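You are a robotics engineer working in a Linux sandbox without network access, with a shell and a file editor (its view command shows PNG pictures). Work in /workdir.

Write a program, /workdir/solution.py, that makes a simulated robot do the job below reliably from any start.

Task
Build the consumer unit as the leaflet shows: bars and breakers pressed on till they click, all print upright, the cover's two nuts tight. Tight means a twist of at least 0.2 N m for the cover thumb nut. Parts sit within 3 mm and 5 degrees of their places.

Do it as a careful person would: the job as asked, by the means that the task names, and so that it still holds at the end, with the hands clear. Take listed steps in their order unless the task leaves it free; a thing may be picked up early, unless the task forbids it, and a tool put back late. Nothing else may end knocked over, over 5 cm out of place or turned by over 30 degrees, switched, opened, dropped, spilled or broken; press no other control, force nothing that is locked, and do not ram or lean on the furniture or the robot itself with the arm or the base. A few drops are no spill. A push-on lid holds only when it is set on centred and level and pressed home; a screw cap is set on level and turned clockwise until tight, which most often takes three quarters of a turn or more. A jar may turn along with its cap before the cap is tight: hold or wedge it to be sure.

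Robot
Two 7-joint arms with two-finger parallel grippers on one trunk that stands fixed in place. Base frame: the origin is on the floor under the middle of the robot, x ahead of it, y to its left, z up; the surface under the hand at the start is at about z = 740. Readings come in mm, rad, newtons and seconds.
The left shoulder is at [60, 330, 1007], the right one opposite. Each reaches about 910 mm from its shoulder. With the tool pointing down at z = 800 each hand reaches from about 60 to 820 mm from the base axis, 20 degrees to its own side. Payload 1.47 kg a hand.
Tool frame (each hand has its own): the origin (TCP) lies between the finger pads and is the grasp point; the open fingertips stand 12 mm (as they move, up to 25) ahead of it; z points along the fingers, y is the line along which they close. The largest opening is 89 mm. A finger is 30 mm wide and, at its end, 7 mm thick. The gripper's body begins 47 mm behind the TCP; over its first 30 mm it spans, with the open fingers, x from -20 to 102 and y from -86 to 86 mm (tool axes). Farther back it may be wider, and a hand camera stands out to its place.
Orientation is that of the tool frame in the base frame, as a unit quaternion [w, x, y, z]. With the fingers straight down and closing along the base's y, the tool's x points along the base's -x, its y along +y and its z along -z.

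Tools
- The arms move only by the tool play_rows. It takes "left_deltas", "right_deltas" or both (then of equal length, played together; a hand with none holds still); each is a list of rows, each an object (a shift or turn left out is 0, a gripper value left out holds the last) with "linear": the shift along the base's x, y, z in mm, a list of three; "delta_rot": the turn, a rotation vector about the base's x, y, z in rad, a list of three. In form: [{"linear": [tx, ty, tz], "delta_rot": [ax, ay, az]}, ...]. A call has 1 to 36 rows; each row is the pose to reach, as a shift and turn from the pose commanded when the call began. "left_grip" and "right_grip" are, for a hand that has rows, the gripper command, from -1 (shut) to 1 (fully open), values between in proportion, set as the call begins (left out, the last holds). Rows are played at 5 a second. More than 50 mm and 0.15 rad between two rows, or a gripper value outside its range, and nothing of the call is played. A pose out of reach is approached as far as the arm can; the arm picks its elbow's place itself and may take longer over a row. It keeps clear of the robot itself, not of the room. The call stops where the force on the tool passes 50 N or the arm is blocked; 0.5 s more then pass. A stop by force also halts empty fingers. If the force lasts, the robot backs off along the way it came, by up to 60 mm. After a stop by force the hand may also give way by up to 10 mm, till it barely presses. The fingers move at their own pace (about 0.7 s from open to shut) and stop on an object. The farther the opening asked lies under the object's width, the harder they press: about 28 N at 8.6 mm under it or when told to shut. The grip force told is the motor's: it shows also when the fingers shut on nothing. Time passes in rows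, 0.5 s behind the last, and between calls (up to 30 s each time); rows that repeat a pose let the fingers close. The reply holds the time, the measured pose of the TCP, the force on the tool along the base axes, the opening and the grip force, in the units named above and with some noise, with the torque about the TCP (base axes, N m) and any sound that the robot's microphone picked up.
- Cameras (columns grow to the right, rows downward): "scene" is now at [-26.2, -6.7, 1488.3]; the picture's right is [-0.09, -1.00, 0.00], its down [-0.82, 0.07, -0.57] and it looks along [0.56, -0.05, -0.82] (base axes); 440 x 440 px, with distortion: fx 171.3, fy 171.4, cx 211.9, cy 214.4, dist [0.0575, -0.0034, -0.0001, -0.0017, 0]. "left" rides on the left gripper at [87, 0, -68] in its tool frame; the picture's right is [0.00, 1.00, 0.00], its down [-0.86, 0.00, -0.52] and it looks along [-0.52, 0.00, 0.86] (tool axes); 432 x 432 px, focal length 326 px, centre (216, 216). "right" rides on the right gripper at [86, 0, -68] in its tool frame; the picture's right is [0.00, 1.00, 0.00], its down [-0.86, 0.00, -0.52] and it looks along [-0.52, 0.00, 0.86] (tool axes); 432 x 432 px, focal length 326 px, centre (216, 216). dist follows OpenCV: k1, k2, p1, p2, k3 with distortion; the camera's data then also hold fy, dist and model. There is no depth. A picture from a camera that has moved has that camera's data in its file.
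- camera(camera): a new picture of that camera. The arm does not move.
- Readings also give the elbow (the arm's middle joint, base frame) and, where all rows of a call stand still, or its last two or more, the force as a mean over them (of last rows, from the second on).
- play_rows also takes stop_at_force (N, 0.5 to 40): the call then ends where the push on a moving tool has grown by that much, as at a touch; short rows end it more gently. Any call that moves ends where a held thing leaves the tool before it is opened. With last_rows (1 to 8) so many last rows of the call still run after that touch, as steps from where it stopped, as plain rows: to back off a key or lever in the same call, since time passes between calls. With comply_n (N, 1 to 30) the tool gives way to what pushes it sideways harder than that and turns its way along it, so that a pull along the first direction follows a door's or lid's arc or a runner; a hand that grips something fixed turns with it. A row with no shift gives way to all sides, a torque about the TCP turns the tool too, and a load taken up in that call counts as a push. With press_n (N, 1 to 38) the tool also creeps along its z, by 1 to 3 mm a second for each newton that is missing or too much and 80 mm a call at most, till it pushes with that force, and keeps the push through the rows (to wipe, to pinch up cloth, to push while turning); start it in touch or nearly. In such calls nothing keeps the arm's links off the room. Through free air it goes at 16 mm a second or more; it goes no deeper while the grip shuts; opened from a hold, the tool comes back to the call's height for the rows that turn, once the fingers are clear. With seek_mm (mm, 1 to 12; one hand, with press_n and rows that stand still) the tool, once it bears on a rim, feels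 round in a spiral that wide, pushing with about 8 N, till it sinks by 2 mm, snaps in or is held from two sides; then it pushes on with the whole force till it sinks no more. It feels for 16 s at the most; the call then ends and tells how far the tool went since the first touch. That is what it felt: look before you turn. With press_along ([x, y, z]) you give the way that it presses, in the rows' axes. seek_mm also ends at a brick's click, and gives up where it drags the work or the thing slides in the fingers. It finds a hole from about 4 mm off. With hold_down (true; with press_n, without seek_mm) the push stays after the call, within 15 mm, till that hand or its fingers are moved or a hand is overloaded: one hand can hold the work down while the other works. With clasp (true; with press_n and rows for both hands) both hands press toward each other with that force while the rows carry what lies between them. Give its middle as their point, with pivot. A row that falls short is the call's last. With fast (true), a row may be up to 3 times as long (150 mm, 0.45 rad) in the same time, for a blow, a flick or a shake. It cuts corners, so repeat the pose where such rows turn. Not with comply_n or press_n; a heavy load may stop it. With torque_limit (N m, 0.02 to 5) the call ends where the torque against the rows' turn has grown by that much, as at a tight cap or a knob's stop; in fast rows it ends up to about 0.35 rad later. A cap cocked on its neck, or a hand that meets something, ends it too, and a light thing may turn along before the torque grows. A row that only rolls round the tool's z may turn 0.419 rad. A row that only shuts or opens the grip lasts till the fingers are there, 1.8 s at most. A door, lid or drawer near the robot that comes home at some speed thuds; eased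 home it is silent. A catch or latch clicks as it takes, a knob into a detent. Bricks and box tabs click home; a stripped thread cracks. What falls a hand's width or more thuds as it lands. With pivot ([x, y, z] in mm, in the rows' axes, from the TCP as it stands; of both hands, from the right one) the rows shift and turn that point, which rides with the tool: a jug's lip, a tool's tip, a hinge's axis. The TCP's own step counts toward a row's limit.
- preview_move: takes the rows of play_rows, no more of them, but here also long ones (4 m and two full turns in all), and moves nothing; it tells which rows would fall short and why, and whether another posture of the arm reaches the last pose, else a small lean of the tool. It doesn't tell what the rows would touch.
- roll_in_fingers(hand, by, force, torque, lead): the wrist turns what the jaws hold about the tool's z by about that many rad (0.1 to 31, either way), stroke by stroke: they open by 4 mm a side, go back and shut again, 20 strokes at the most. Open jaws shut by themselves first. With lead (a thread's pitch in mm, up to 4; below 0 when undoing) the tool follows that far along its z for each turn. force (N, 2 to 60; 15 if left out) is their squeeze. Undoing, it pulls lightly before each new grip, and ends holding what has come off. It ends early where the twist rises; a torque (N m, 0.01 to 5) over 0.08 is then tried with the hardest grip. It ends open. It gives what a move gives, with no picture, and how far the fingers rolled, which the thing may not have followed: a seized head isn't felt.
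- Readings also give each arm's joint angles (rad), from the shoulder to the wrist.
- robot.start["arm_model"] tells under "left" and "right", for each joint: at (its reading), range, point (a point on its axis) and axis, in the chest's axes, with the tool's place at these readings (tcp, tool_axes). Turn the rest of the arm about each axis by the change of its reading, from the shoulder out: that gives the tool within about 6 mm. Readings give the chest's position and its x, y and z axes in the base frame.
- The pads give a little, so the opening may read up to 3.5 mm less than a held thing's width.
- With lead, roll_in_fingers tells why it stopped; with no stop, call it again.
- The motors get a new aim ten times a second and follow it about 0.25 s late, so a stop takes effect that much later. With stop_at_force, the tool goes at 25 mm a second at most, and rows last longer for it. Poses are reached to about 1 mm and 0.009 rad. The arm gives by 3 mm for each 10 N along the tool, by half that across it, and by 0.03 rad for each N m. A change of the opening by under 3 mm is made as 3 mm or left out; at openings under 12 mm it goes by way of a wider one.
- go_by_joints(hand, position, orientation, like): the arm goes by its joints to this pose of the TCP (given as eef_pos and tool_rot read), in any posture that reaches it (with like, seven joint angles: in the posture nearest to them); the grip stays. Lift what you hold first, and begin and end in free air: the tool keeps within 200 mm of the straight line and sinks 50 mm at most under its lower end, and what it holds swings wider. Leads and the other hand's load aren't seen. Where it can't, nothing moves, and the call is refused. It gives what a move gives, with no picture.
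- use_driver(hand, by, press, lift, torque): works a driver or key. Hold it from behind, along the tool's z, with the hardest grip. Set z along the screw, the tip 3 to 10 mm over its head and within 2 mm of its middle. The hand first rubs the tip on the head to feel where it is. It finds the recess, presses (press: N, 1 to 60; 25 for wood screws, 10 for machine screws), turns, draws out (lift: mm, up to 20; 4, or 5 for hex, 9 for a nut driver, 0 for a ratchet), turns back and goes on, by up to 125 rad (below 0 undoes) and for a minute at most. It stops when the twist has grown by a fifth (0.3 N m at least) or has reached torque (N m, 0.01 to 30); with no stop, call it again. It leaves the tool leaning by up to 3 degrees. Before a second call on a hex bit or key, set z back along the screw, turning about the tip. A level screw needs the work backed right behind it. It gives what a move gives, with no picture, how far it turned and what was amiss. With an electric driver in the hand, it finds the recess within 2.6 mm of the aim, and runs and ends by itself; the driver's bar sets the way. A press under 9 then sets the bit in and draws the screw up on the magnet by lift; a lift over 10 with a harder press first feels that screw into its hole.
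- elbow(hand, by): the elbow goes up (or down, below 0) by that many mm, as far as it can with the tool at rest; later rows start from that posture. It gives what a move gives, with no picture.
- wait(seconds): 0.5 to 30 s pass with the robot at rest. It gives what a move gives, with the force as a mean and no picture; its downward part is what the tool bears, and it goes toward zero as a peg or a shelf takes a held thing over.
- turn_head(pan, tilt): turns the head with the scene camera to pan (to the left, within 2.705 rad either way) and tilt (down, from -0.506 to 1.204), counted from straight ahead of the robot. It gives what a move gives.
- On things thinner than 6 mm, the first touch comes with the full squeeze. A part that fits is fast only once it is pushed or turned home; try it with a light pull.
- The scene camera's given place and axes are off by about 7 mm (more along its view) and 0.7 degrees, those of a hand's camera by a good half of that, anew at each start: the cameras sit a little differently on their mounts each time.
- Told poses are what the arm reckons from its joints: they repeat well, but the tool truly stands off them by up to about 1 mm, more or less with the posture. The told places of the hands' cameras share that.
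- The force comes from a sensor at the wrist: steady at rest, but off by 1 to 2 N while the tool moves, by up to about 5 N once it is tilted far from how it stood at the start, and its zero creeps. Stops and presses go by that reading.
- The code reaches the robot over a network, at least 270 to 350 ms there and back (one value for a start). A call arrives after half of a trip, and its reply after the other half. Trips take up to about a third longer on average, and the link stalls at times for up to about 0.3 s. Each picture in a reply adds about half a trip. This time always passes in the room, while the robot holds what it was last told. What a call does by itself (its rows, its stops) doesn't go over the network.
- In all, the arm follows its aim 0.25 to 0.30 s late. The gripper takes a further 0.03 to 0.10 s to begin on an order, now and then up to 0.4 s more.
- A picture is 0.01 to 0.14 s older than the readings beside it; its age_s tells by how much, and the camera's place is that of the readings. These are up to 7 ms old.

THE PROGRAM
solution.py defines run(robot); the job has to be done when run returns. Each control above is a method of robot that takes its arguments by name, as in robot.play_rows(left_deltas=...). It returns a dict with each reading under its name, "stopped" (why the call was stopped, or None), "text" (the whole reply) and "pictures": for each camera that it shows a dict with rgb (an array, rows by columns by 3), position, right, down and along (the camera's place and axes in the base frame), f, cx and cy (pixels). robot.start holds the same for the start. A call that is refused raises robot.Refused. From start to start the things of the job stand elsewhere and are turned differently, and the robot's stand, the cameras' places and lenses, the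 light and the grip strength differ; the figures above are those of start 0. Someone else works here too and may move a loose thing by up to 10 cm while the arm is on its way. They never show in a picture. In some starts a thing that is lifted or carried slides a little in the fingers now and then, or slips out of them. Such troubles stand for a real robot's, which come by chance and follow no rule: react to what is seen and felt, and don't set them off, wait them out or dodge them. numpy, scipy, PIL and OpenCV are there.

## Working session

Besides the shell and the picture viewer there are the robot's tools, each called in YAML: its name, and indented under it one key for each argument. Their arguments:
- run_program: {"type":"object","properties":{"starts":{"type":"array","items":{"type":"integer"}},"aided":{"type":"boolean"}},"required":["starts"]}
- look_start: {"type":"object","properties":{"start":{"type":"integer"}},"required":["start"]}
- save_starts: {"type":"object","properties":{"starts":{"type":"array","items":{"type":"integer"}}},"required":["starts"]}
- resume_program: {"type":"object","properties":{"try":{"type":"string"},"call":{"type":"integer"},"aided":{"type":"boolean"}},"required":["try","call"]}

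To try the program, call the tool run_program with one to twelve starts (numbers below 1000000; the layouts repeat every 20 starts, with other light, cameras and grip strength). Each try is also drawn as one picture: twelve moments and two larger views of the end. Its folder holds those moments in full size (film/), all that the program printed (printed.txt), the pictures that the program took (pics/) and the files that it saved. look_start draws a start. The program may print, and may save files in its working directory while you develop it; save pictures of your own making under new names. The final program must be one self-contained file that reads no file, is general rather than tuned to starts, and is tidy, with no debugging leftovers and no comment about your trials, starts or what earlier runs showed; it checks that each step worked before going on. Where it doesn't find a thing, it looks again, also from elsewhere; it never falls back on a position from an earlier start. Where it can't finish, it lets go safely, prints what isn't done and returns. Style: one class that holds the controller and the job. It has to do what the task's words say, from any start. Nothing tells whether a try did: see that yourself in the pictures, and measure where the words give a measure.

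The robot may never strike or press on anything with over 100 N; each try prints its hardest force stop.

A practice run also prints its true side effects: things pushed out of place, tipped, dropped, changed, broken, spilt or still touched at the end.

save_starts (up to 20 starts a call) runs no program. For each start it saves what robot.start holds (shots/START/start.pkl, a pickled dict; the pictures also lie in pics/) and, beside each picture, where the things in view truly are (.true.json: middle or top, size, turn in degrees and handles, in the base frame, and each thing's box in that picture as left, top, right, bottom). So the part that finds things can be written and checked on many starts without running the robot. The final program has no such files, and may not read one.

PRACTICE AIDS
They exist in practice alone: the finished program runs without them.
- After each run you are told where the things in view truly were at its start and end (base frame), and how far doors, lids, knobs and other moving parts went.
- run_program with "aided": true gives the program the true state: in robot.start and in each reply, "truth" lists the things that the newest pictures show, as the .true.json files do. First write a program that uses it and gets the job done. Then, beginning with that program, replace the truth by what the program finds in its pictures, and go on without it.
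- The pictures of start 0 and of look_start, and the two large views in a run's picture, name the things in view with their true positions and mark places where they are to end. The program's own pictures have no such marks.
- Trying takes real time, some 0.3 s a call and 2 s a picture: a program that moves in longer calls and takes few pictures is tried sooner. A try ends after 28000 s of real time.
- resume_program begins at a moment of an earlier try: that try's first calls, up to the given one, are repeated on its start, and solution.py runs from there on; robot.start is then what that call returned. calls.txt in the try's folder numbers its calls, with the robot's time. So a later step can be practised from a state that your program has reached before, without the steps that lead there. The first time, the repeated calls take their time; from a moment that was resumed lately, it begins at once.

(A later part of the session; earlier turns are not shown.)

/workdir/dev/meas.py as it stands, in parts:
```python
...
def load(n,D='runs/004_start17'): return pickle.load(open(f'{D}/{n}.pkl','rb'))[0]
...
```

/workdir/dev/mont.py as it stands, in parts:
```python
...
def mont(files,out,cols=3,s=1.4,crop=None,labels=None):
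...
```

View /workdir/v/a.png

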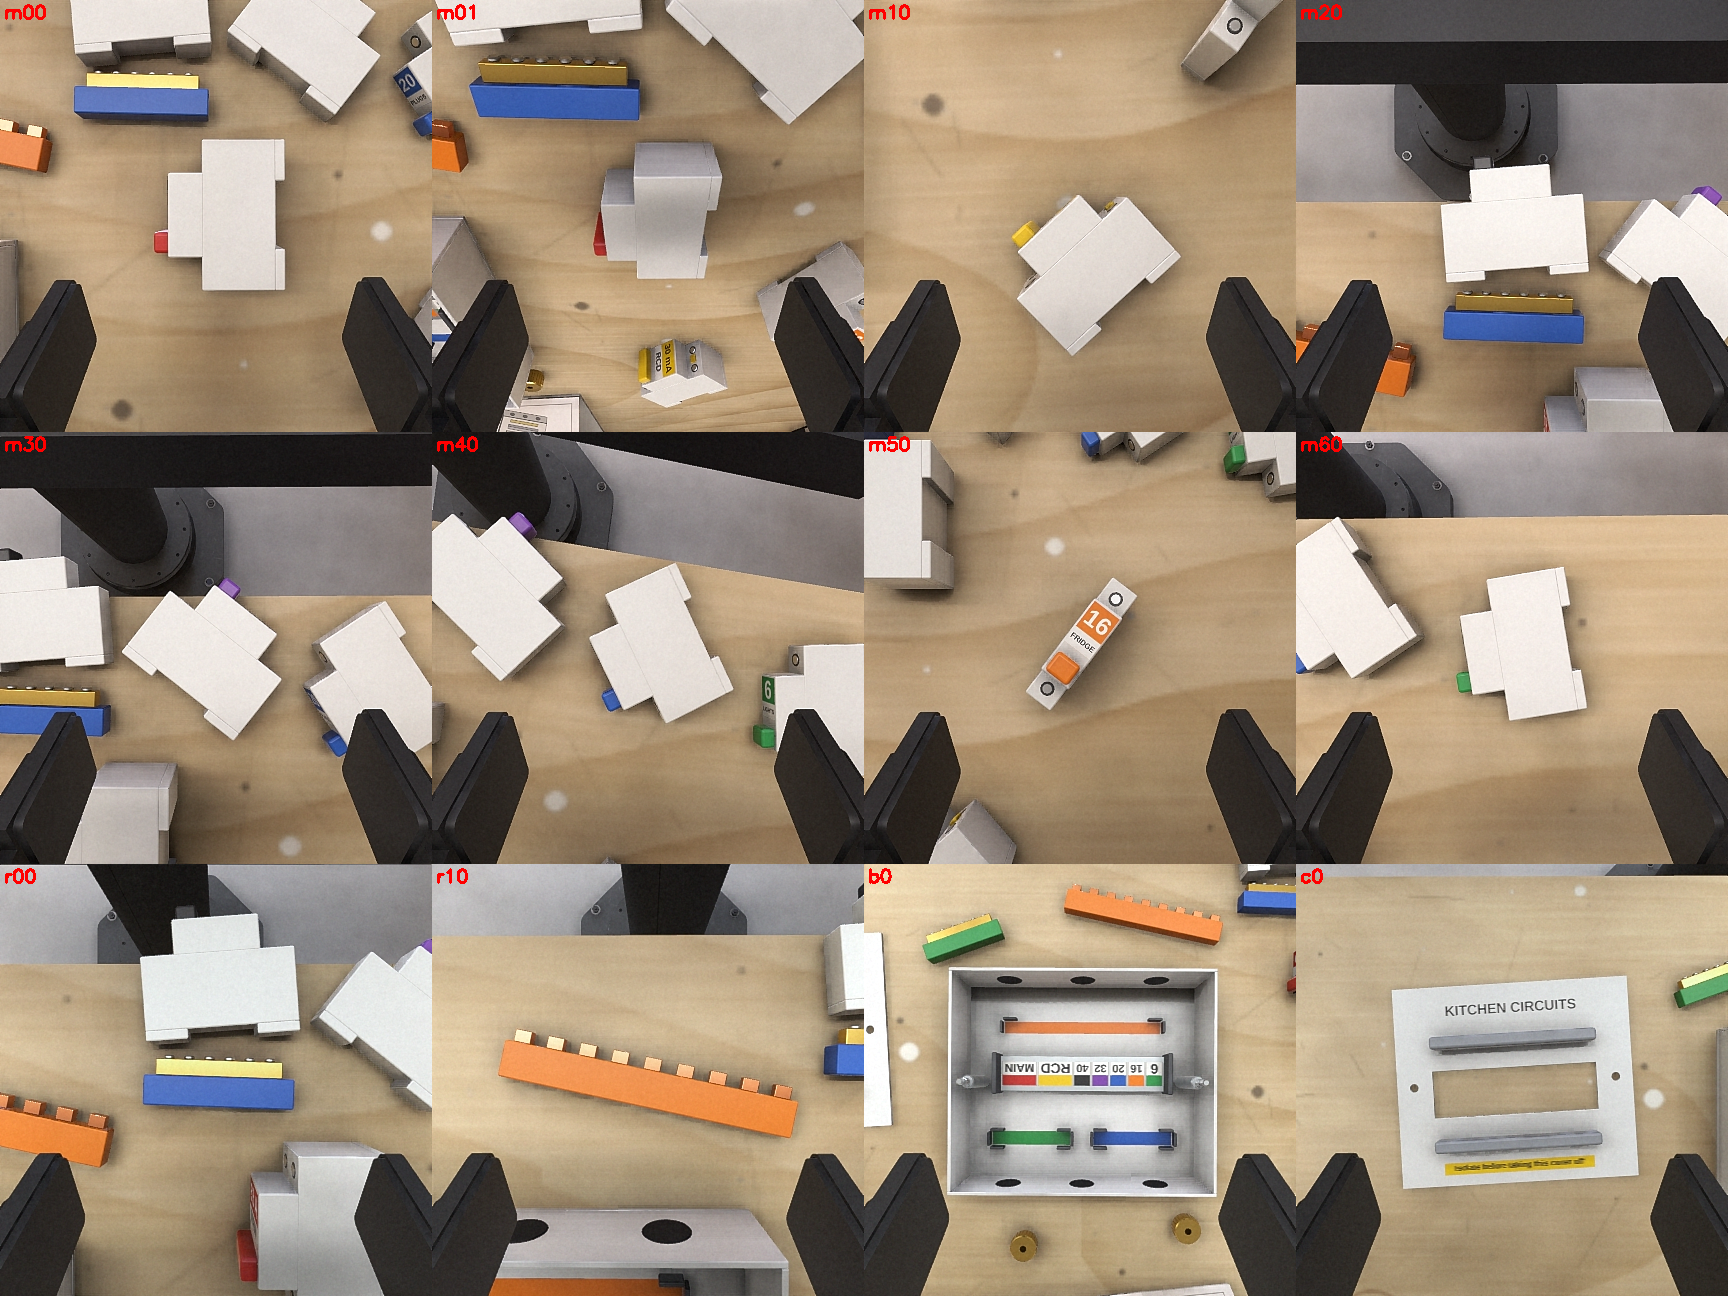

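View /workdir/v/b.png

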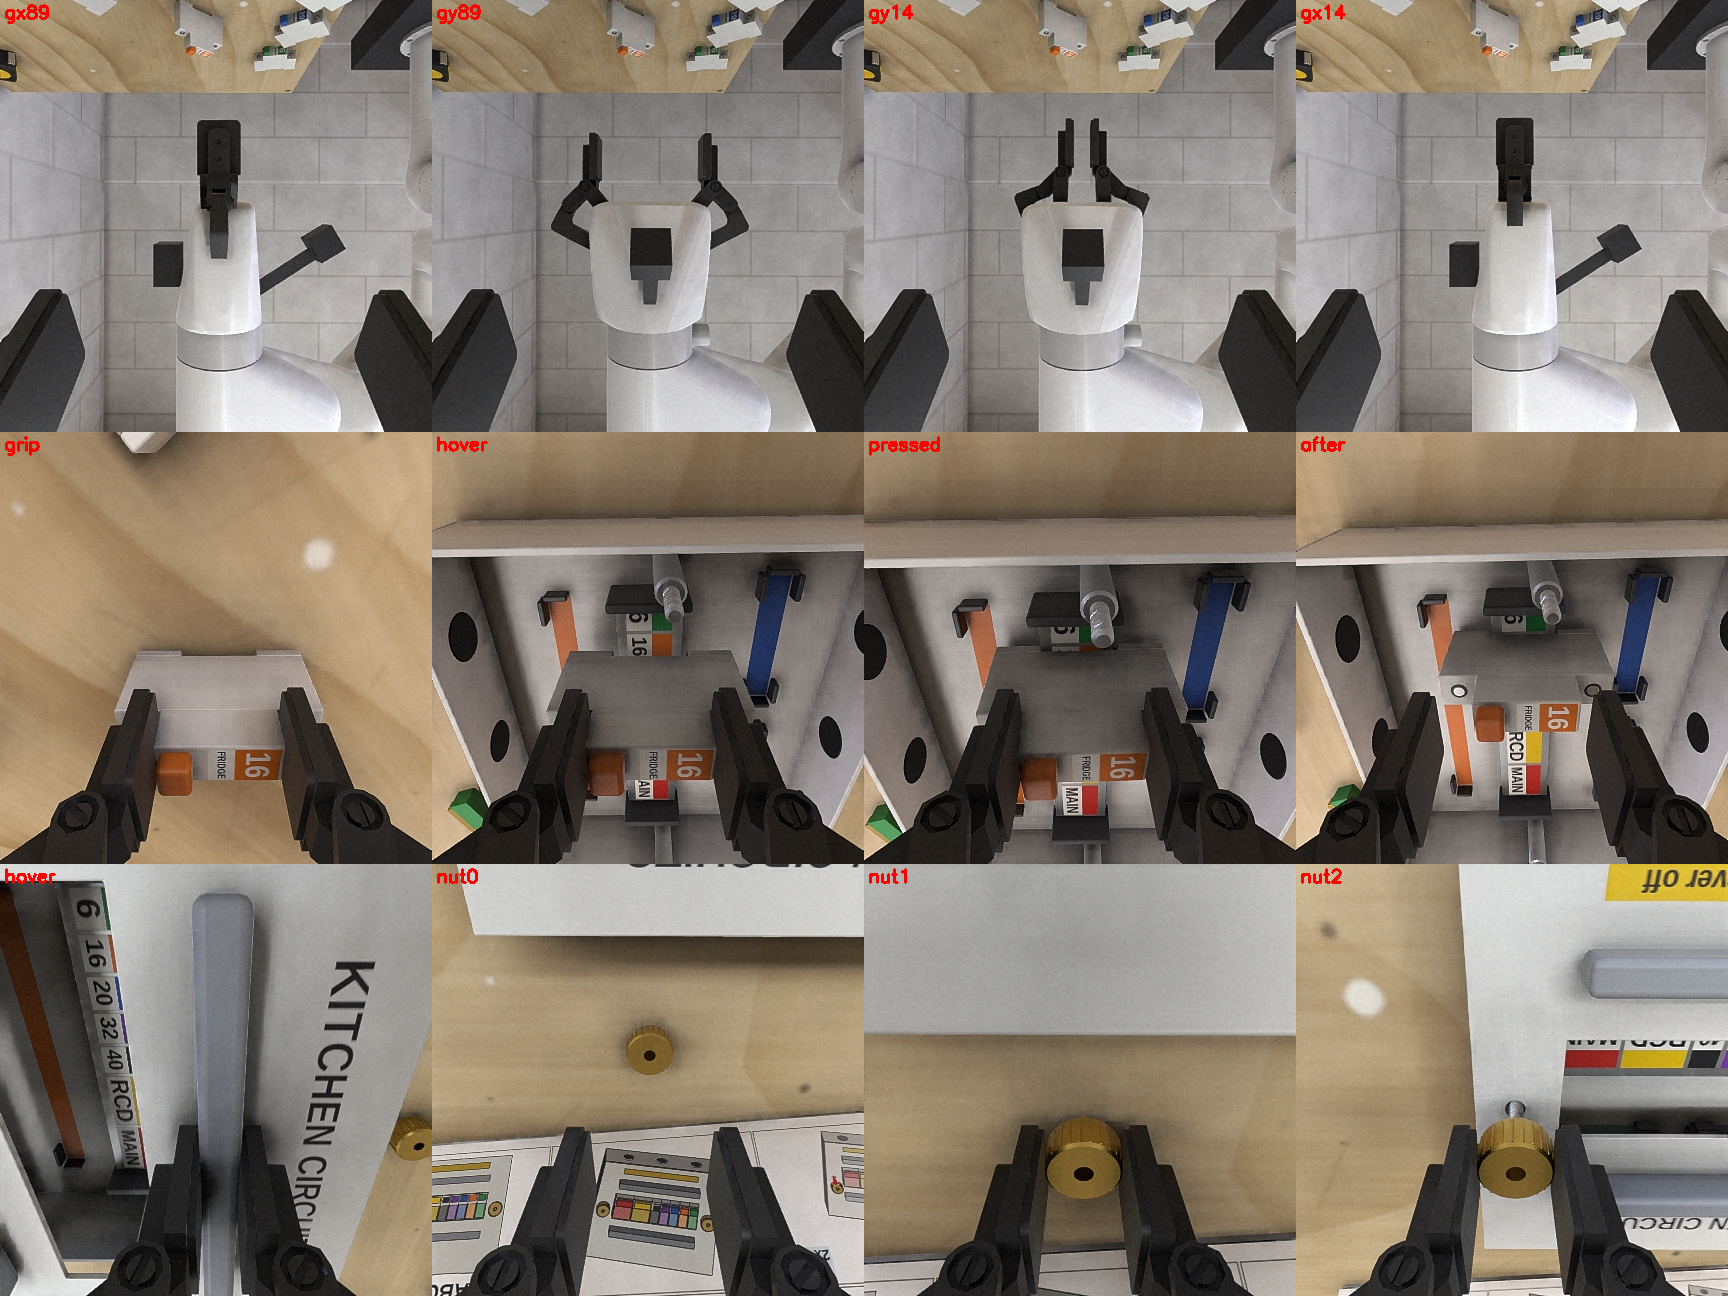

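View /workdir/v/leaf.png

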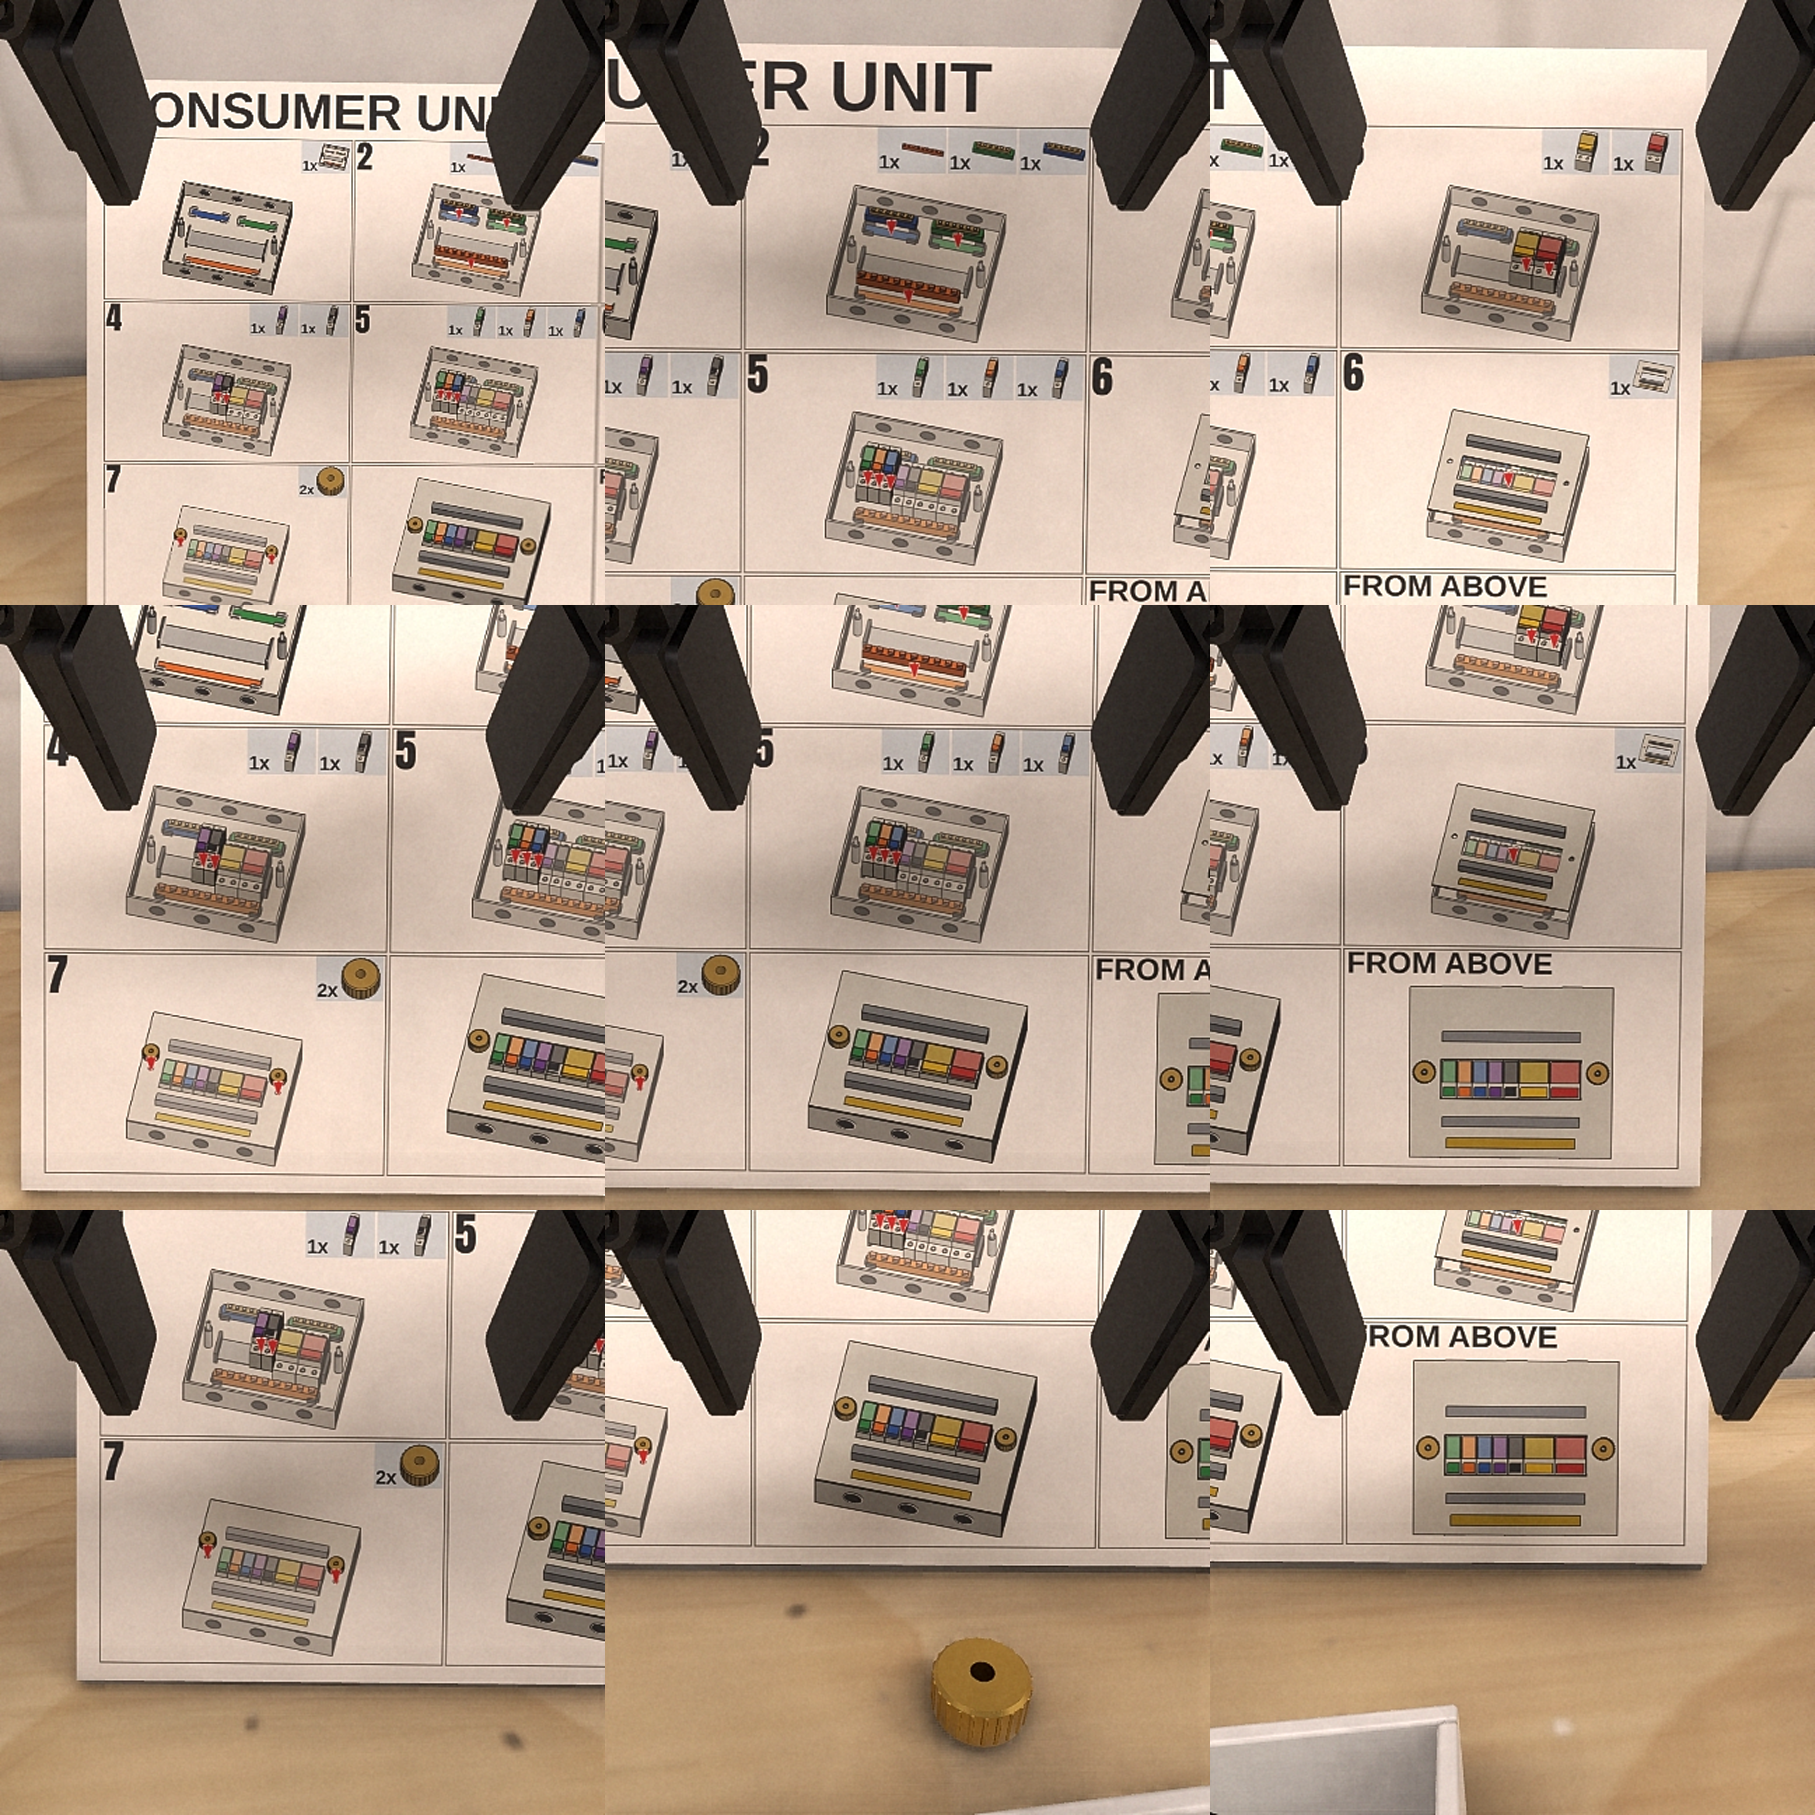

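```bash
cd /workdir; cat > dev/lay.py <<'E'
import json,glob,numpy as np,cv2
def layout(s):
    T={}
    for f in glob.glob(f'/workdir/shots/{s}/pics/*.true.json'):
        for t in json.load(open(f))['things']: T[(t['name'],tuple(t['centre']))]=t
    return list(T.values())
if __name__=='__main__':
    from mont import mont
    ims=[]
    for s in range(20):
        im=np.full((400,640,3),255,np.uint8)
        P=lambda x,y:(int(320-y/2),int(500-x/2))
        for t in layout(s):
            x,y,z=t['centre']; a=np.radians(t['yaw']); n=t['name']
            if 'module' in n and t['tilt']>45: cv2.circle(im,P(x,y),22,(0,0,0),1); cv2.putText(im,n[:3],P(x-8,y+25),0,.4,(0,0,0)); continue
            sx,sy=t['size'][:2]
            if t['tilt']>45: sy=t['size'][2]
            pts=[P(x+np.cos(a)*i*sx/2-np.sin(a)*j*sy/2,y+np.sin(a)*i*sx/2+np.cos(a)*j*sy/2) for i,j in((-1,-1),(1,-1),(1,1),(-1,1))]
            cv2.polylines(im,[np.array(pts)],True,(0,0,255) if t['tilt']<45 else (255,0,0),1)
            if 'base' in n: cv2.arrowedLine(im,P(x,y),P(x+90*np.cos(a),y+90*np.sin(a)),(0,0,255))
            if 'cover' in n and 'nut' not in n: cv2.arrowedLine(im,P(x,y),P(x+90*np.cos(a),y+90*np.sin(a)),(0,150,0))
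        for y in (330,-330): cv2.circle(im,P(60,y),360,(200,200,200),1)
        cv2.rectangle(im,(0,0),(639,399),(0,0,0))
        ims.append(im); print(s,len(layout(s)),end='; ')
    mont(ims,'/workdir/v/c.png',4,.75)
E
cd dev && python3 lay.py
```

```text
0 14; 1 14; 2 15; 3 15; 4 15; 5 14; 6 15; 7 15; 8 14; 9 16; 10 15; 11 15; 12 15; 13 13; 14 14; 15 14; 16 14; 17 15; 18 14; 19 14; 
```

View /workdir/v/c.png

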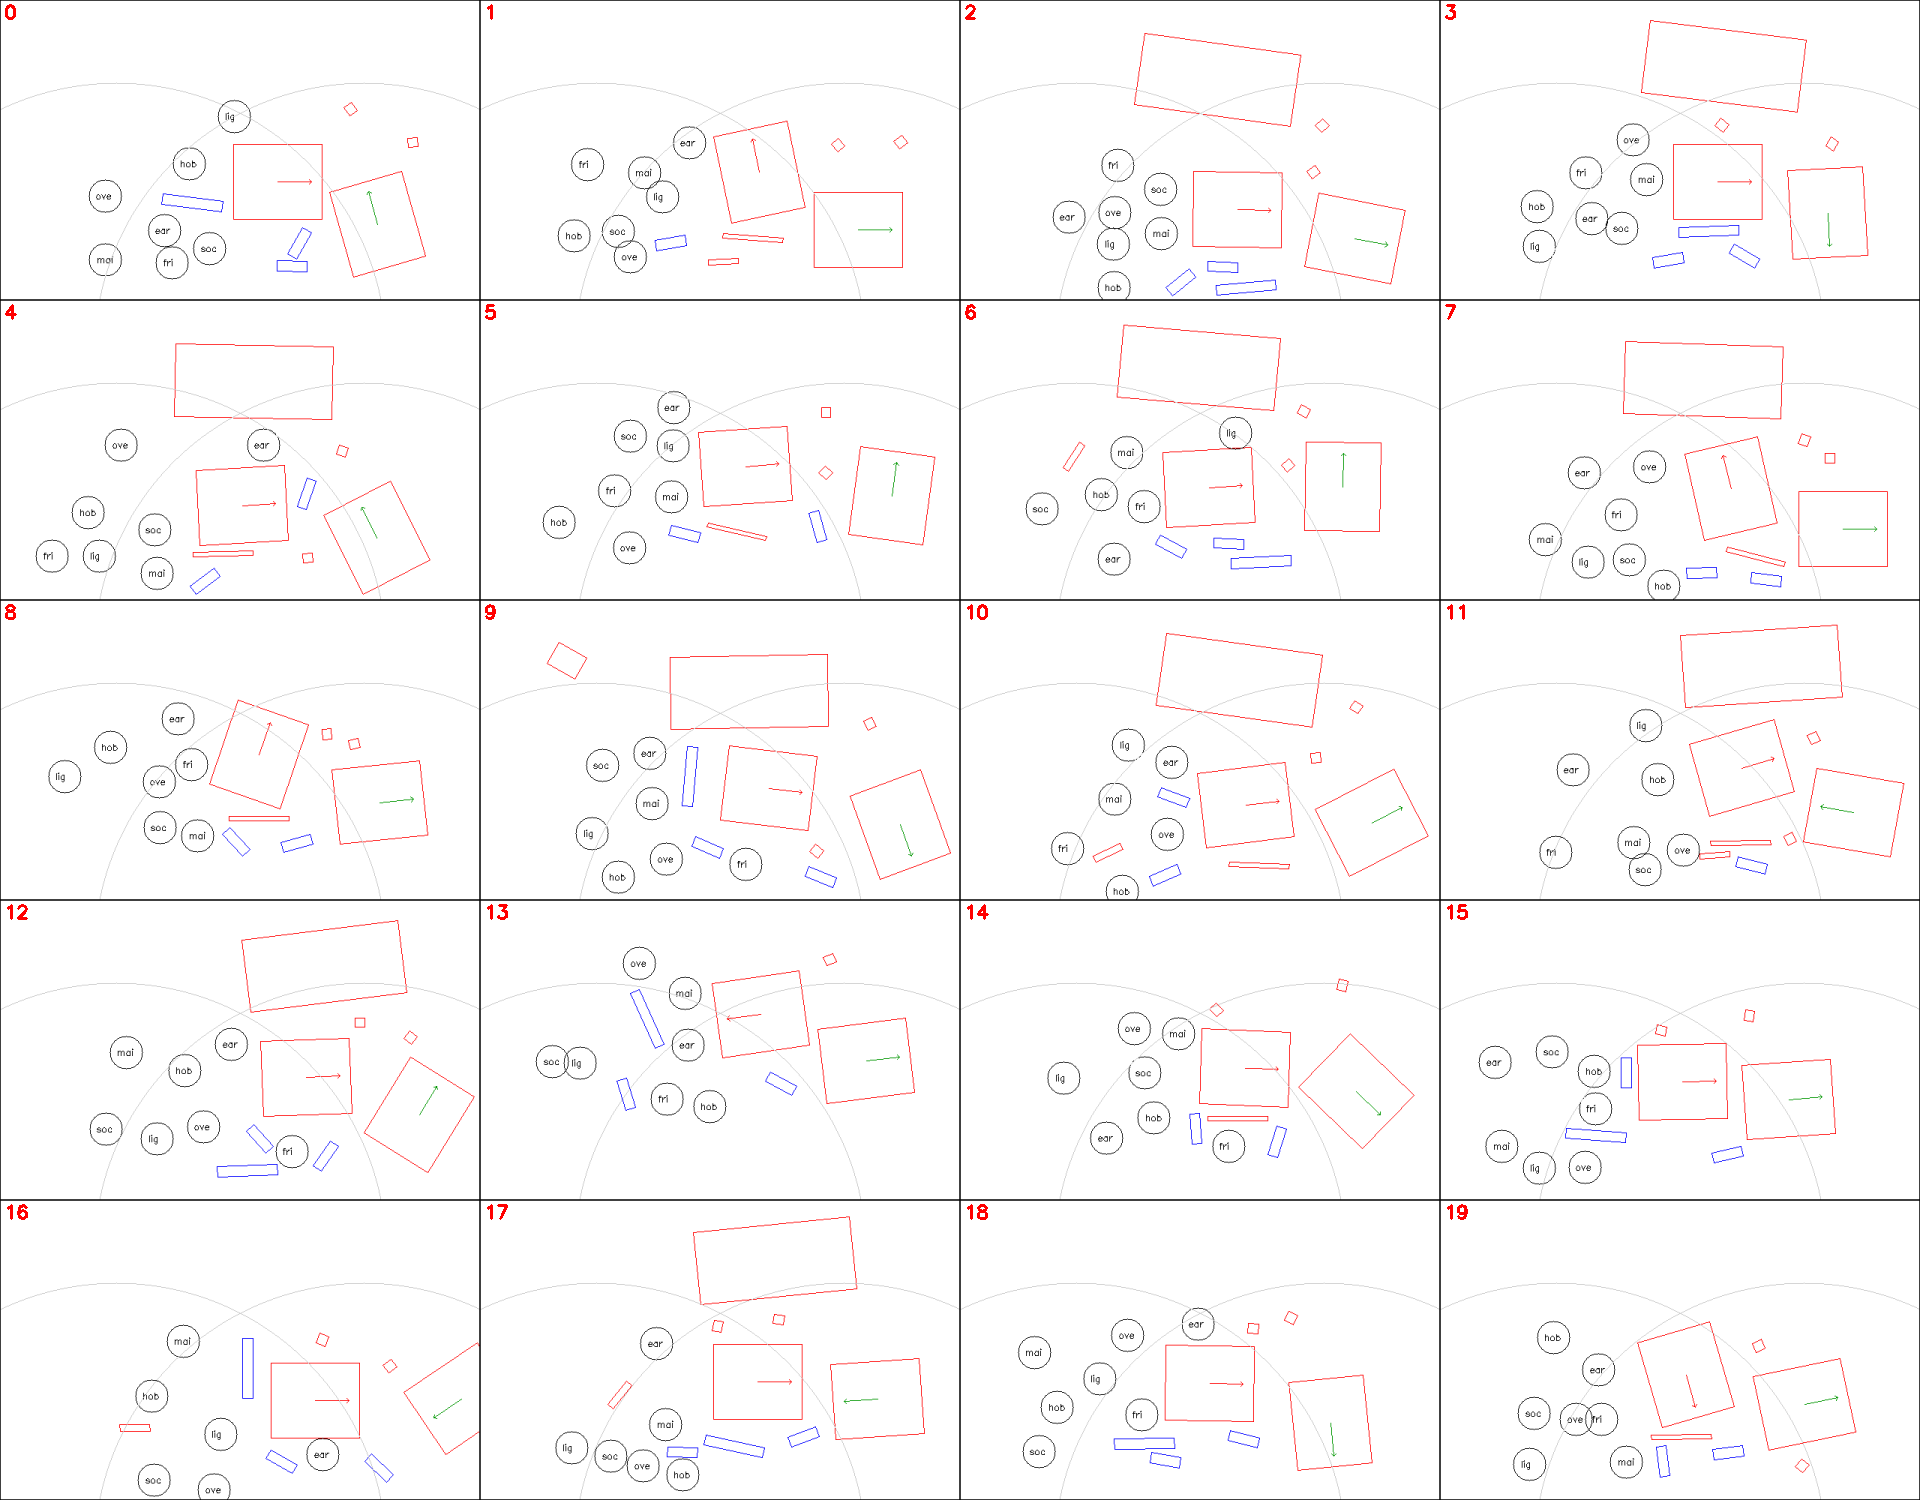

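```bash
cd /workdir; python3 - <<'E'
import pickle,numpy as np
np.set_printoptions(precision=3,suppress=True,linewidth=150)
for s in (0,13):
    st=pickle.load(open(f'shots/{s}/start.pkl','rb'))
    print([k for k in st])
    for h in('left','right'):
        m=st['arm_model'][h]
        for k in m: print(h,k,np.array(m[k]).tolist())
for s in range(20):
    st=pickle.load(open(f'shots/{s}/start.pkl','rb'))
    print(s,st['left_eef_pos'],st['right_eef_pos'],st['chest position'],st['pictures']['left']['f'],st['pictures']['right']['f'],st['pictures']['left']['cx'],round(st['pictures']['scene']['f']),st['head pan, tilt'])
E
cat runs/008_start17/calls.txt | head -50
```

```text
['stopped', 'text', 'time_s', 'left_eef_pos', 'left_tool_rot', 'left_force', 'left_wrist_torque', 'left_width', 'left_grip_force', 'left_joint angles', 'left_elbow', 'right_eef_pos', 'right_tool_rot', 'right_force', 'right_wrist_torque', 'right_width', 'right_grip_force', 'right_joint angles', 'right_elbow', 'chest position', 'chest axes', 'head pan, tilt', 'pictures', 'arm_model']
left at [0.77091, -0.31189, -0.13195, 2.05984, -0.04136, 1.39138, -2.48797]
left range [[-3.05433, 3.05433], [-2.02458, 2.05949], [-3.05433, 3.05433], [-0.05236, 3.15905], [-3.05433, 3.05433], [-1.65806, 3.10669], [-3.05433, 3.05433]]
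left point [[60.0, 330.0, 0.0], [60.0, 330.0, 0.0], [-4.5, 392.6, 278.9], [35.9, 363.1, 294.8], [316.5, 152.6, 309.8], [316.5, 152.6, 309.8], [376.9, 106.4, 212.8]]
left axis [[0.0, 0.0, -1.0], [0.6968, 0.7173, 0.0], [0.2201, -0.2138, -0.9518], [0.6009, 0.7983, -0.0404], [-0.7817, 0.5975, 0.1786], [0.6073, 0.7945, 0.0002], [0.0, -0.0003, 1.0]]
left slides [False, False, False, False, False, False, False]
left tcp [376.9, 106.5, 63.0]
left tool_axes [[-1.0, -0.001, 0.0], [-0.001, 1.0, 0.0003], [0.0, 0.0003, -1.0]]
right at [1.4022, -0.53686, -0.83723, 2.1492, -0.39654, 1.38649, -2.42426]
right range [[-3.05433, 3.05433], [-2.02458, 2.05949], [-3.05433, 3.05433], [-0.05236, 3.15905], [-3.05433, 3.05433], [-1.65806, 3.10669], [-3.05433, 3.05433]]
right point [[60.0, -330.0, 0.0], [60.0, -330.0, 0.0], [34.8, -477.7, 251.8], [78.4, -454.5, 269.8], [361.7, -247.1, 277.3], [361.7, -247.1, 277.3], [418.9, -197.2, 180.3]]
right axis [[0.0, 0.0, 1.0], [-0.9858, 0.1679, 0.0], [-0.0859, -0.5042, 0.8593], [-0.5529, 0.7416, 0.3799], [0.7409, 0.6462, -0.1831], [-0.6573, 0.7537, 0.0002], [0.0, 0.0003, -1.0]]
right slides [False, False, False, False, False, False, False]
right tcp [418.9, -197.1, 30.5]
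right tool_axes [[-1.0, 0.0002, 0.0], [0.0002, 1.0, 0.0003], [0.0, 0.0003, -1.0]]
['stopped', 'text', 'time_s', 'left_eef_pos', 'left_tool_rot', 'left_force', 'left_wrist_torque', 'left_width', 'left_grip_force', 'left_joint angles', 'left_elbow', 'right_eef_pos', 'right_tool_rot', 'right_force', 'right_wrist_torque', 'right_width', 'right_grip_force', 'right_joint angles', 'right_elbow', 'chest position', 'chest axes', 'head pan, tilt', 'pictures', 'arm_model']
left at [1.60204, -0.48782, -1.18595, 2.10225, -0.47421, 1.26955, -2.52898]
left range [[-3.05433, 3.05433], [-2.02458, 2.05949], [-3.05433, 3.05433], [-0.05236, 3.15905], [-3.05433, 3.05433], [-1.65806, 3.10669], [-3.05433, 3.05433]]
left point [[60.0, 330.0, 0.0], [60.0, 330.0, 0.0], [64.3, 467.3, 258.8], [112.4, 448.4, 268.1], [417.3, 277.8, 232.6], [417.3, 277.8, 232.6], [479.7, 234.3, 135.7]]
left axis [[0.0, 0.0, -1.0], [0.9995, -0.0312, 0.0], [-0.0146, -0.4685, -0.8833], [0.4007, 0.8066, -0.4345], [-0.7824, 0.548, 0.2959], [0.5742, 0.8187, 0.0018], [-0.0018, -0.001, 1.0]]
left slides [False, False, False, False, False, False, False]
left tcp [480.0, 234.4, -14.1]
left tool_axes [[-1.0, -0.0009, -0.0018], [-0.0009, 1.0, 0.001], [0.0018, 0.001, -1.0]]
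right at [1.44531, -0.40055, -0.87982, 2.11778, -0.3173, 1.30044, -2.44852]
right range [[-3.05433, 3.05433], [-2.02458, 2.05949], [-3.05433, 3.05433], [-0.05236, 3.15905], [-3.05433, 3.05433], [-1.65806, 3.10669], [-3.05433, 3.05433]]
right point [[60.0, -330.0, 0.0], [60.0, -330.0, 0.0], [45.7, -443.3, 269.8], [89.7, -417.8, 282.9], [374.1, -212.9, 262.5], [374.1, -212.9, 262.5], [432.6, -164.3, 165.5]]
right axis [[0.0, 0.0, 1.0], [-0.9921, 0.1252, 0.0], [-0.0488, -0.3868, 0.9209], [-0.5434, 0.7839, 0.3005], [0.7412, 0.616, -0.2667], [-0.6392, 0.769, -0.0003], [0.0005, 0.0001, -1.0]]
right slides [False, False, False, False, False, False, False]
right tcp [432.7, -164.3, 15.7]
right tool_axes [[-1.0, -0.0004, -0.0005], [-0.0004, 1.0, 0.0001], [0.0005, 0.0001, -1.0]]
0 [377.1, 106.7, 1070.1] [419.0, -197.0, 1037.4] [0.2, -0.0, 1007.0] 325.8 325.8 216.0 171 [-0.089, 0.969]
1 [383.3, 78.7, 1067.6] [421.1, -191.3, 1084.3] [0.2, 0.1, 1006.9] 325.8 325.8 216.0 217 [-0.045, 0.986]
2 [441.2, 140.4, 1045.8] [555.5, -268.1, 992.9] [-0.1, -0.2, 1006.8] 325.8 325.8 216.0 183 [-0.148, 0.96]
3 [446.1, 122.5, 1049.8] [490.2, -246.5, 1014.6] [0.0, 0.1, 1007.1] 325.8 325.8 216.0 217 [-0.087, 0.993]
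4 [433.2, 162.8, 1006.1] [444.3, -129.2, 991.6] [-0.2, -0.1, 1007.0] 325.8 325.8 216.0 194 [0.014, 1.03]
5 [360.7, 153.8, 1087.3] [392.6, -245.2, 1094.6] [0.1, -0.0, 1006.9] 325.8 325.8 216.0 174 [-0.094, 0.871]
6 [384.8, 257.2, 1083.9] [446.2, -122.1, 1042.2] [-0.0, 0.0, 1007.0] 325.8 325.8 216.0 162 [-0.009, 0.946]
7 [370.5, 127.0, 1089.8] [506.7, -308.8, 994.5] [0.0, -0.0, 1007.0] 325.8 325.8 216.0 170 [-0.112, 1.049]
8 [440.0, 143.1, 1017.3] [406.0, -222.6, 1085.2] [-0.0, -0.1, 1007.1] 325.8 325.8 216.0 173 [-0.03, 0.941]
9 [558.5, 198.4, 986.1] [430.6, -169.9, 1025.4] [-0.0, -0.2, 1007.1] 325.8 325.8 216.0 173 [-0.188, 1.009]
10 [369.3, 131.1, 1079.7] [410.8, -213.0, 1039.7] [-0.2, 0.1, 1006.9] 325.8 325.8 216.0 176 [-0.159, 0.962]
11 [445.9, 124.2, 1006.9] [419.7, -196.6, 1016.1] [-0.2, 0.2, 1007.0] 325.8 325.8 216.0 158 [-0.166, 1.0]
12 [381.8, 86.3, 1087.3] [472.7, -230.4, 1008.3] [-0.1, -0.1, 1007.0] 325.8 325.8 216.0 168 [-0.208, 0.974]
13 [479.7, 234.7, 993.1] [432.8, -164.1, 1022.7] [0.1, -0.1, 1006.9] 325.8 325.8 216.0 168 [0.007, 0.815]
14 [439.1, 146.9, 1011.2] [430.2, -241.3, 1003.7] [-0.0, -0.0, 1006.9] 325.8 325.8 216.0 159 [-0.145, 0.929]
15 [388.9, 366.9, 1093.9] [454.6, -83.8, 999.8] [-0.0, -0.1, 1007.0] 325.8 325.8 216.0 194 [0.105, 0.993]
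16 [452.5, 94.4, 1039.7] [362.7, -287.6, 1092.7] [0.0, -0.1, 1007.0] 325.8 325.8 216.0 162 [-0.049, 1.042]
17 [416.4, 202.0, 1014.7] [567.1, -204.3, 988.7] [0.1, 0.0, 1007.0] 325.8 325.8 216.0 190 [-0.066, 0.976]
18 [427.8, 176.2, 1037.6] [373.8, -115.7, 1090.0] [0.1, 0.2, 1007.0] 325.8 325.8 216.0 168 [-0.007, 0.958]
19 [382.8, 259.8, 1079.9] [437.5, -151.7, 1062.3] [-0.2, 0.0, 1007.0] 325.8 325.8 216.0 210 [0.007, 0.869]
1 2.0 s go_by_joints
2 3.8 s play_rows
3 9.0 s go_by_joints
4 11.2 s play_rows
5 13.3 s play_rows
6 13.7 s camera
7 16.6 s play_rows
8 16.9 s camera
9 20.9 s go_by_joints
10 22.8 s play_rows
11 23.2 s camera
12 24.8 s play_rows
13 26.4 s play_rows
14 27.9 s play_rows
15 29.4 s play_rows
16 30.9 s play_rows
17 32.5 s play_rows
18 34.0 s play_rows
19 35.6 s play_rows
20 36.8 s play_rows
21 38.5 s play_rows
22 39.9 s play_rows
23 40.3 s camera
24 41.8 s play_rows
25 44.6 s go_by_joints
26 44.9 s camera
27 47.7 s play_rows
28 49.8 s play_rows
29 50.3 s camera
30 52.1 s play_rows
31 54.3 s go_by_joints
32 56.2 s play_rows
33 56.7 s camera
34 58.5 s play_rows
35 60.0 s play_rows
36 61.5 s play_rows
37 63.1 s play_rows
38 64.7 s play_rows
39 66.2 s play_rows
40 66.5 s camera
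41 131.6 s roll_in_fingers
42 132.1 s camera
43 193.3 s roll_in_fingers
44 193.7 s camera
45 228.3 s roll_in_fingers
46 228.6 s camera
```

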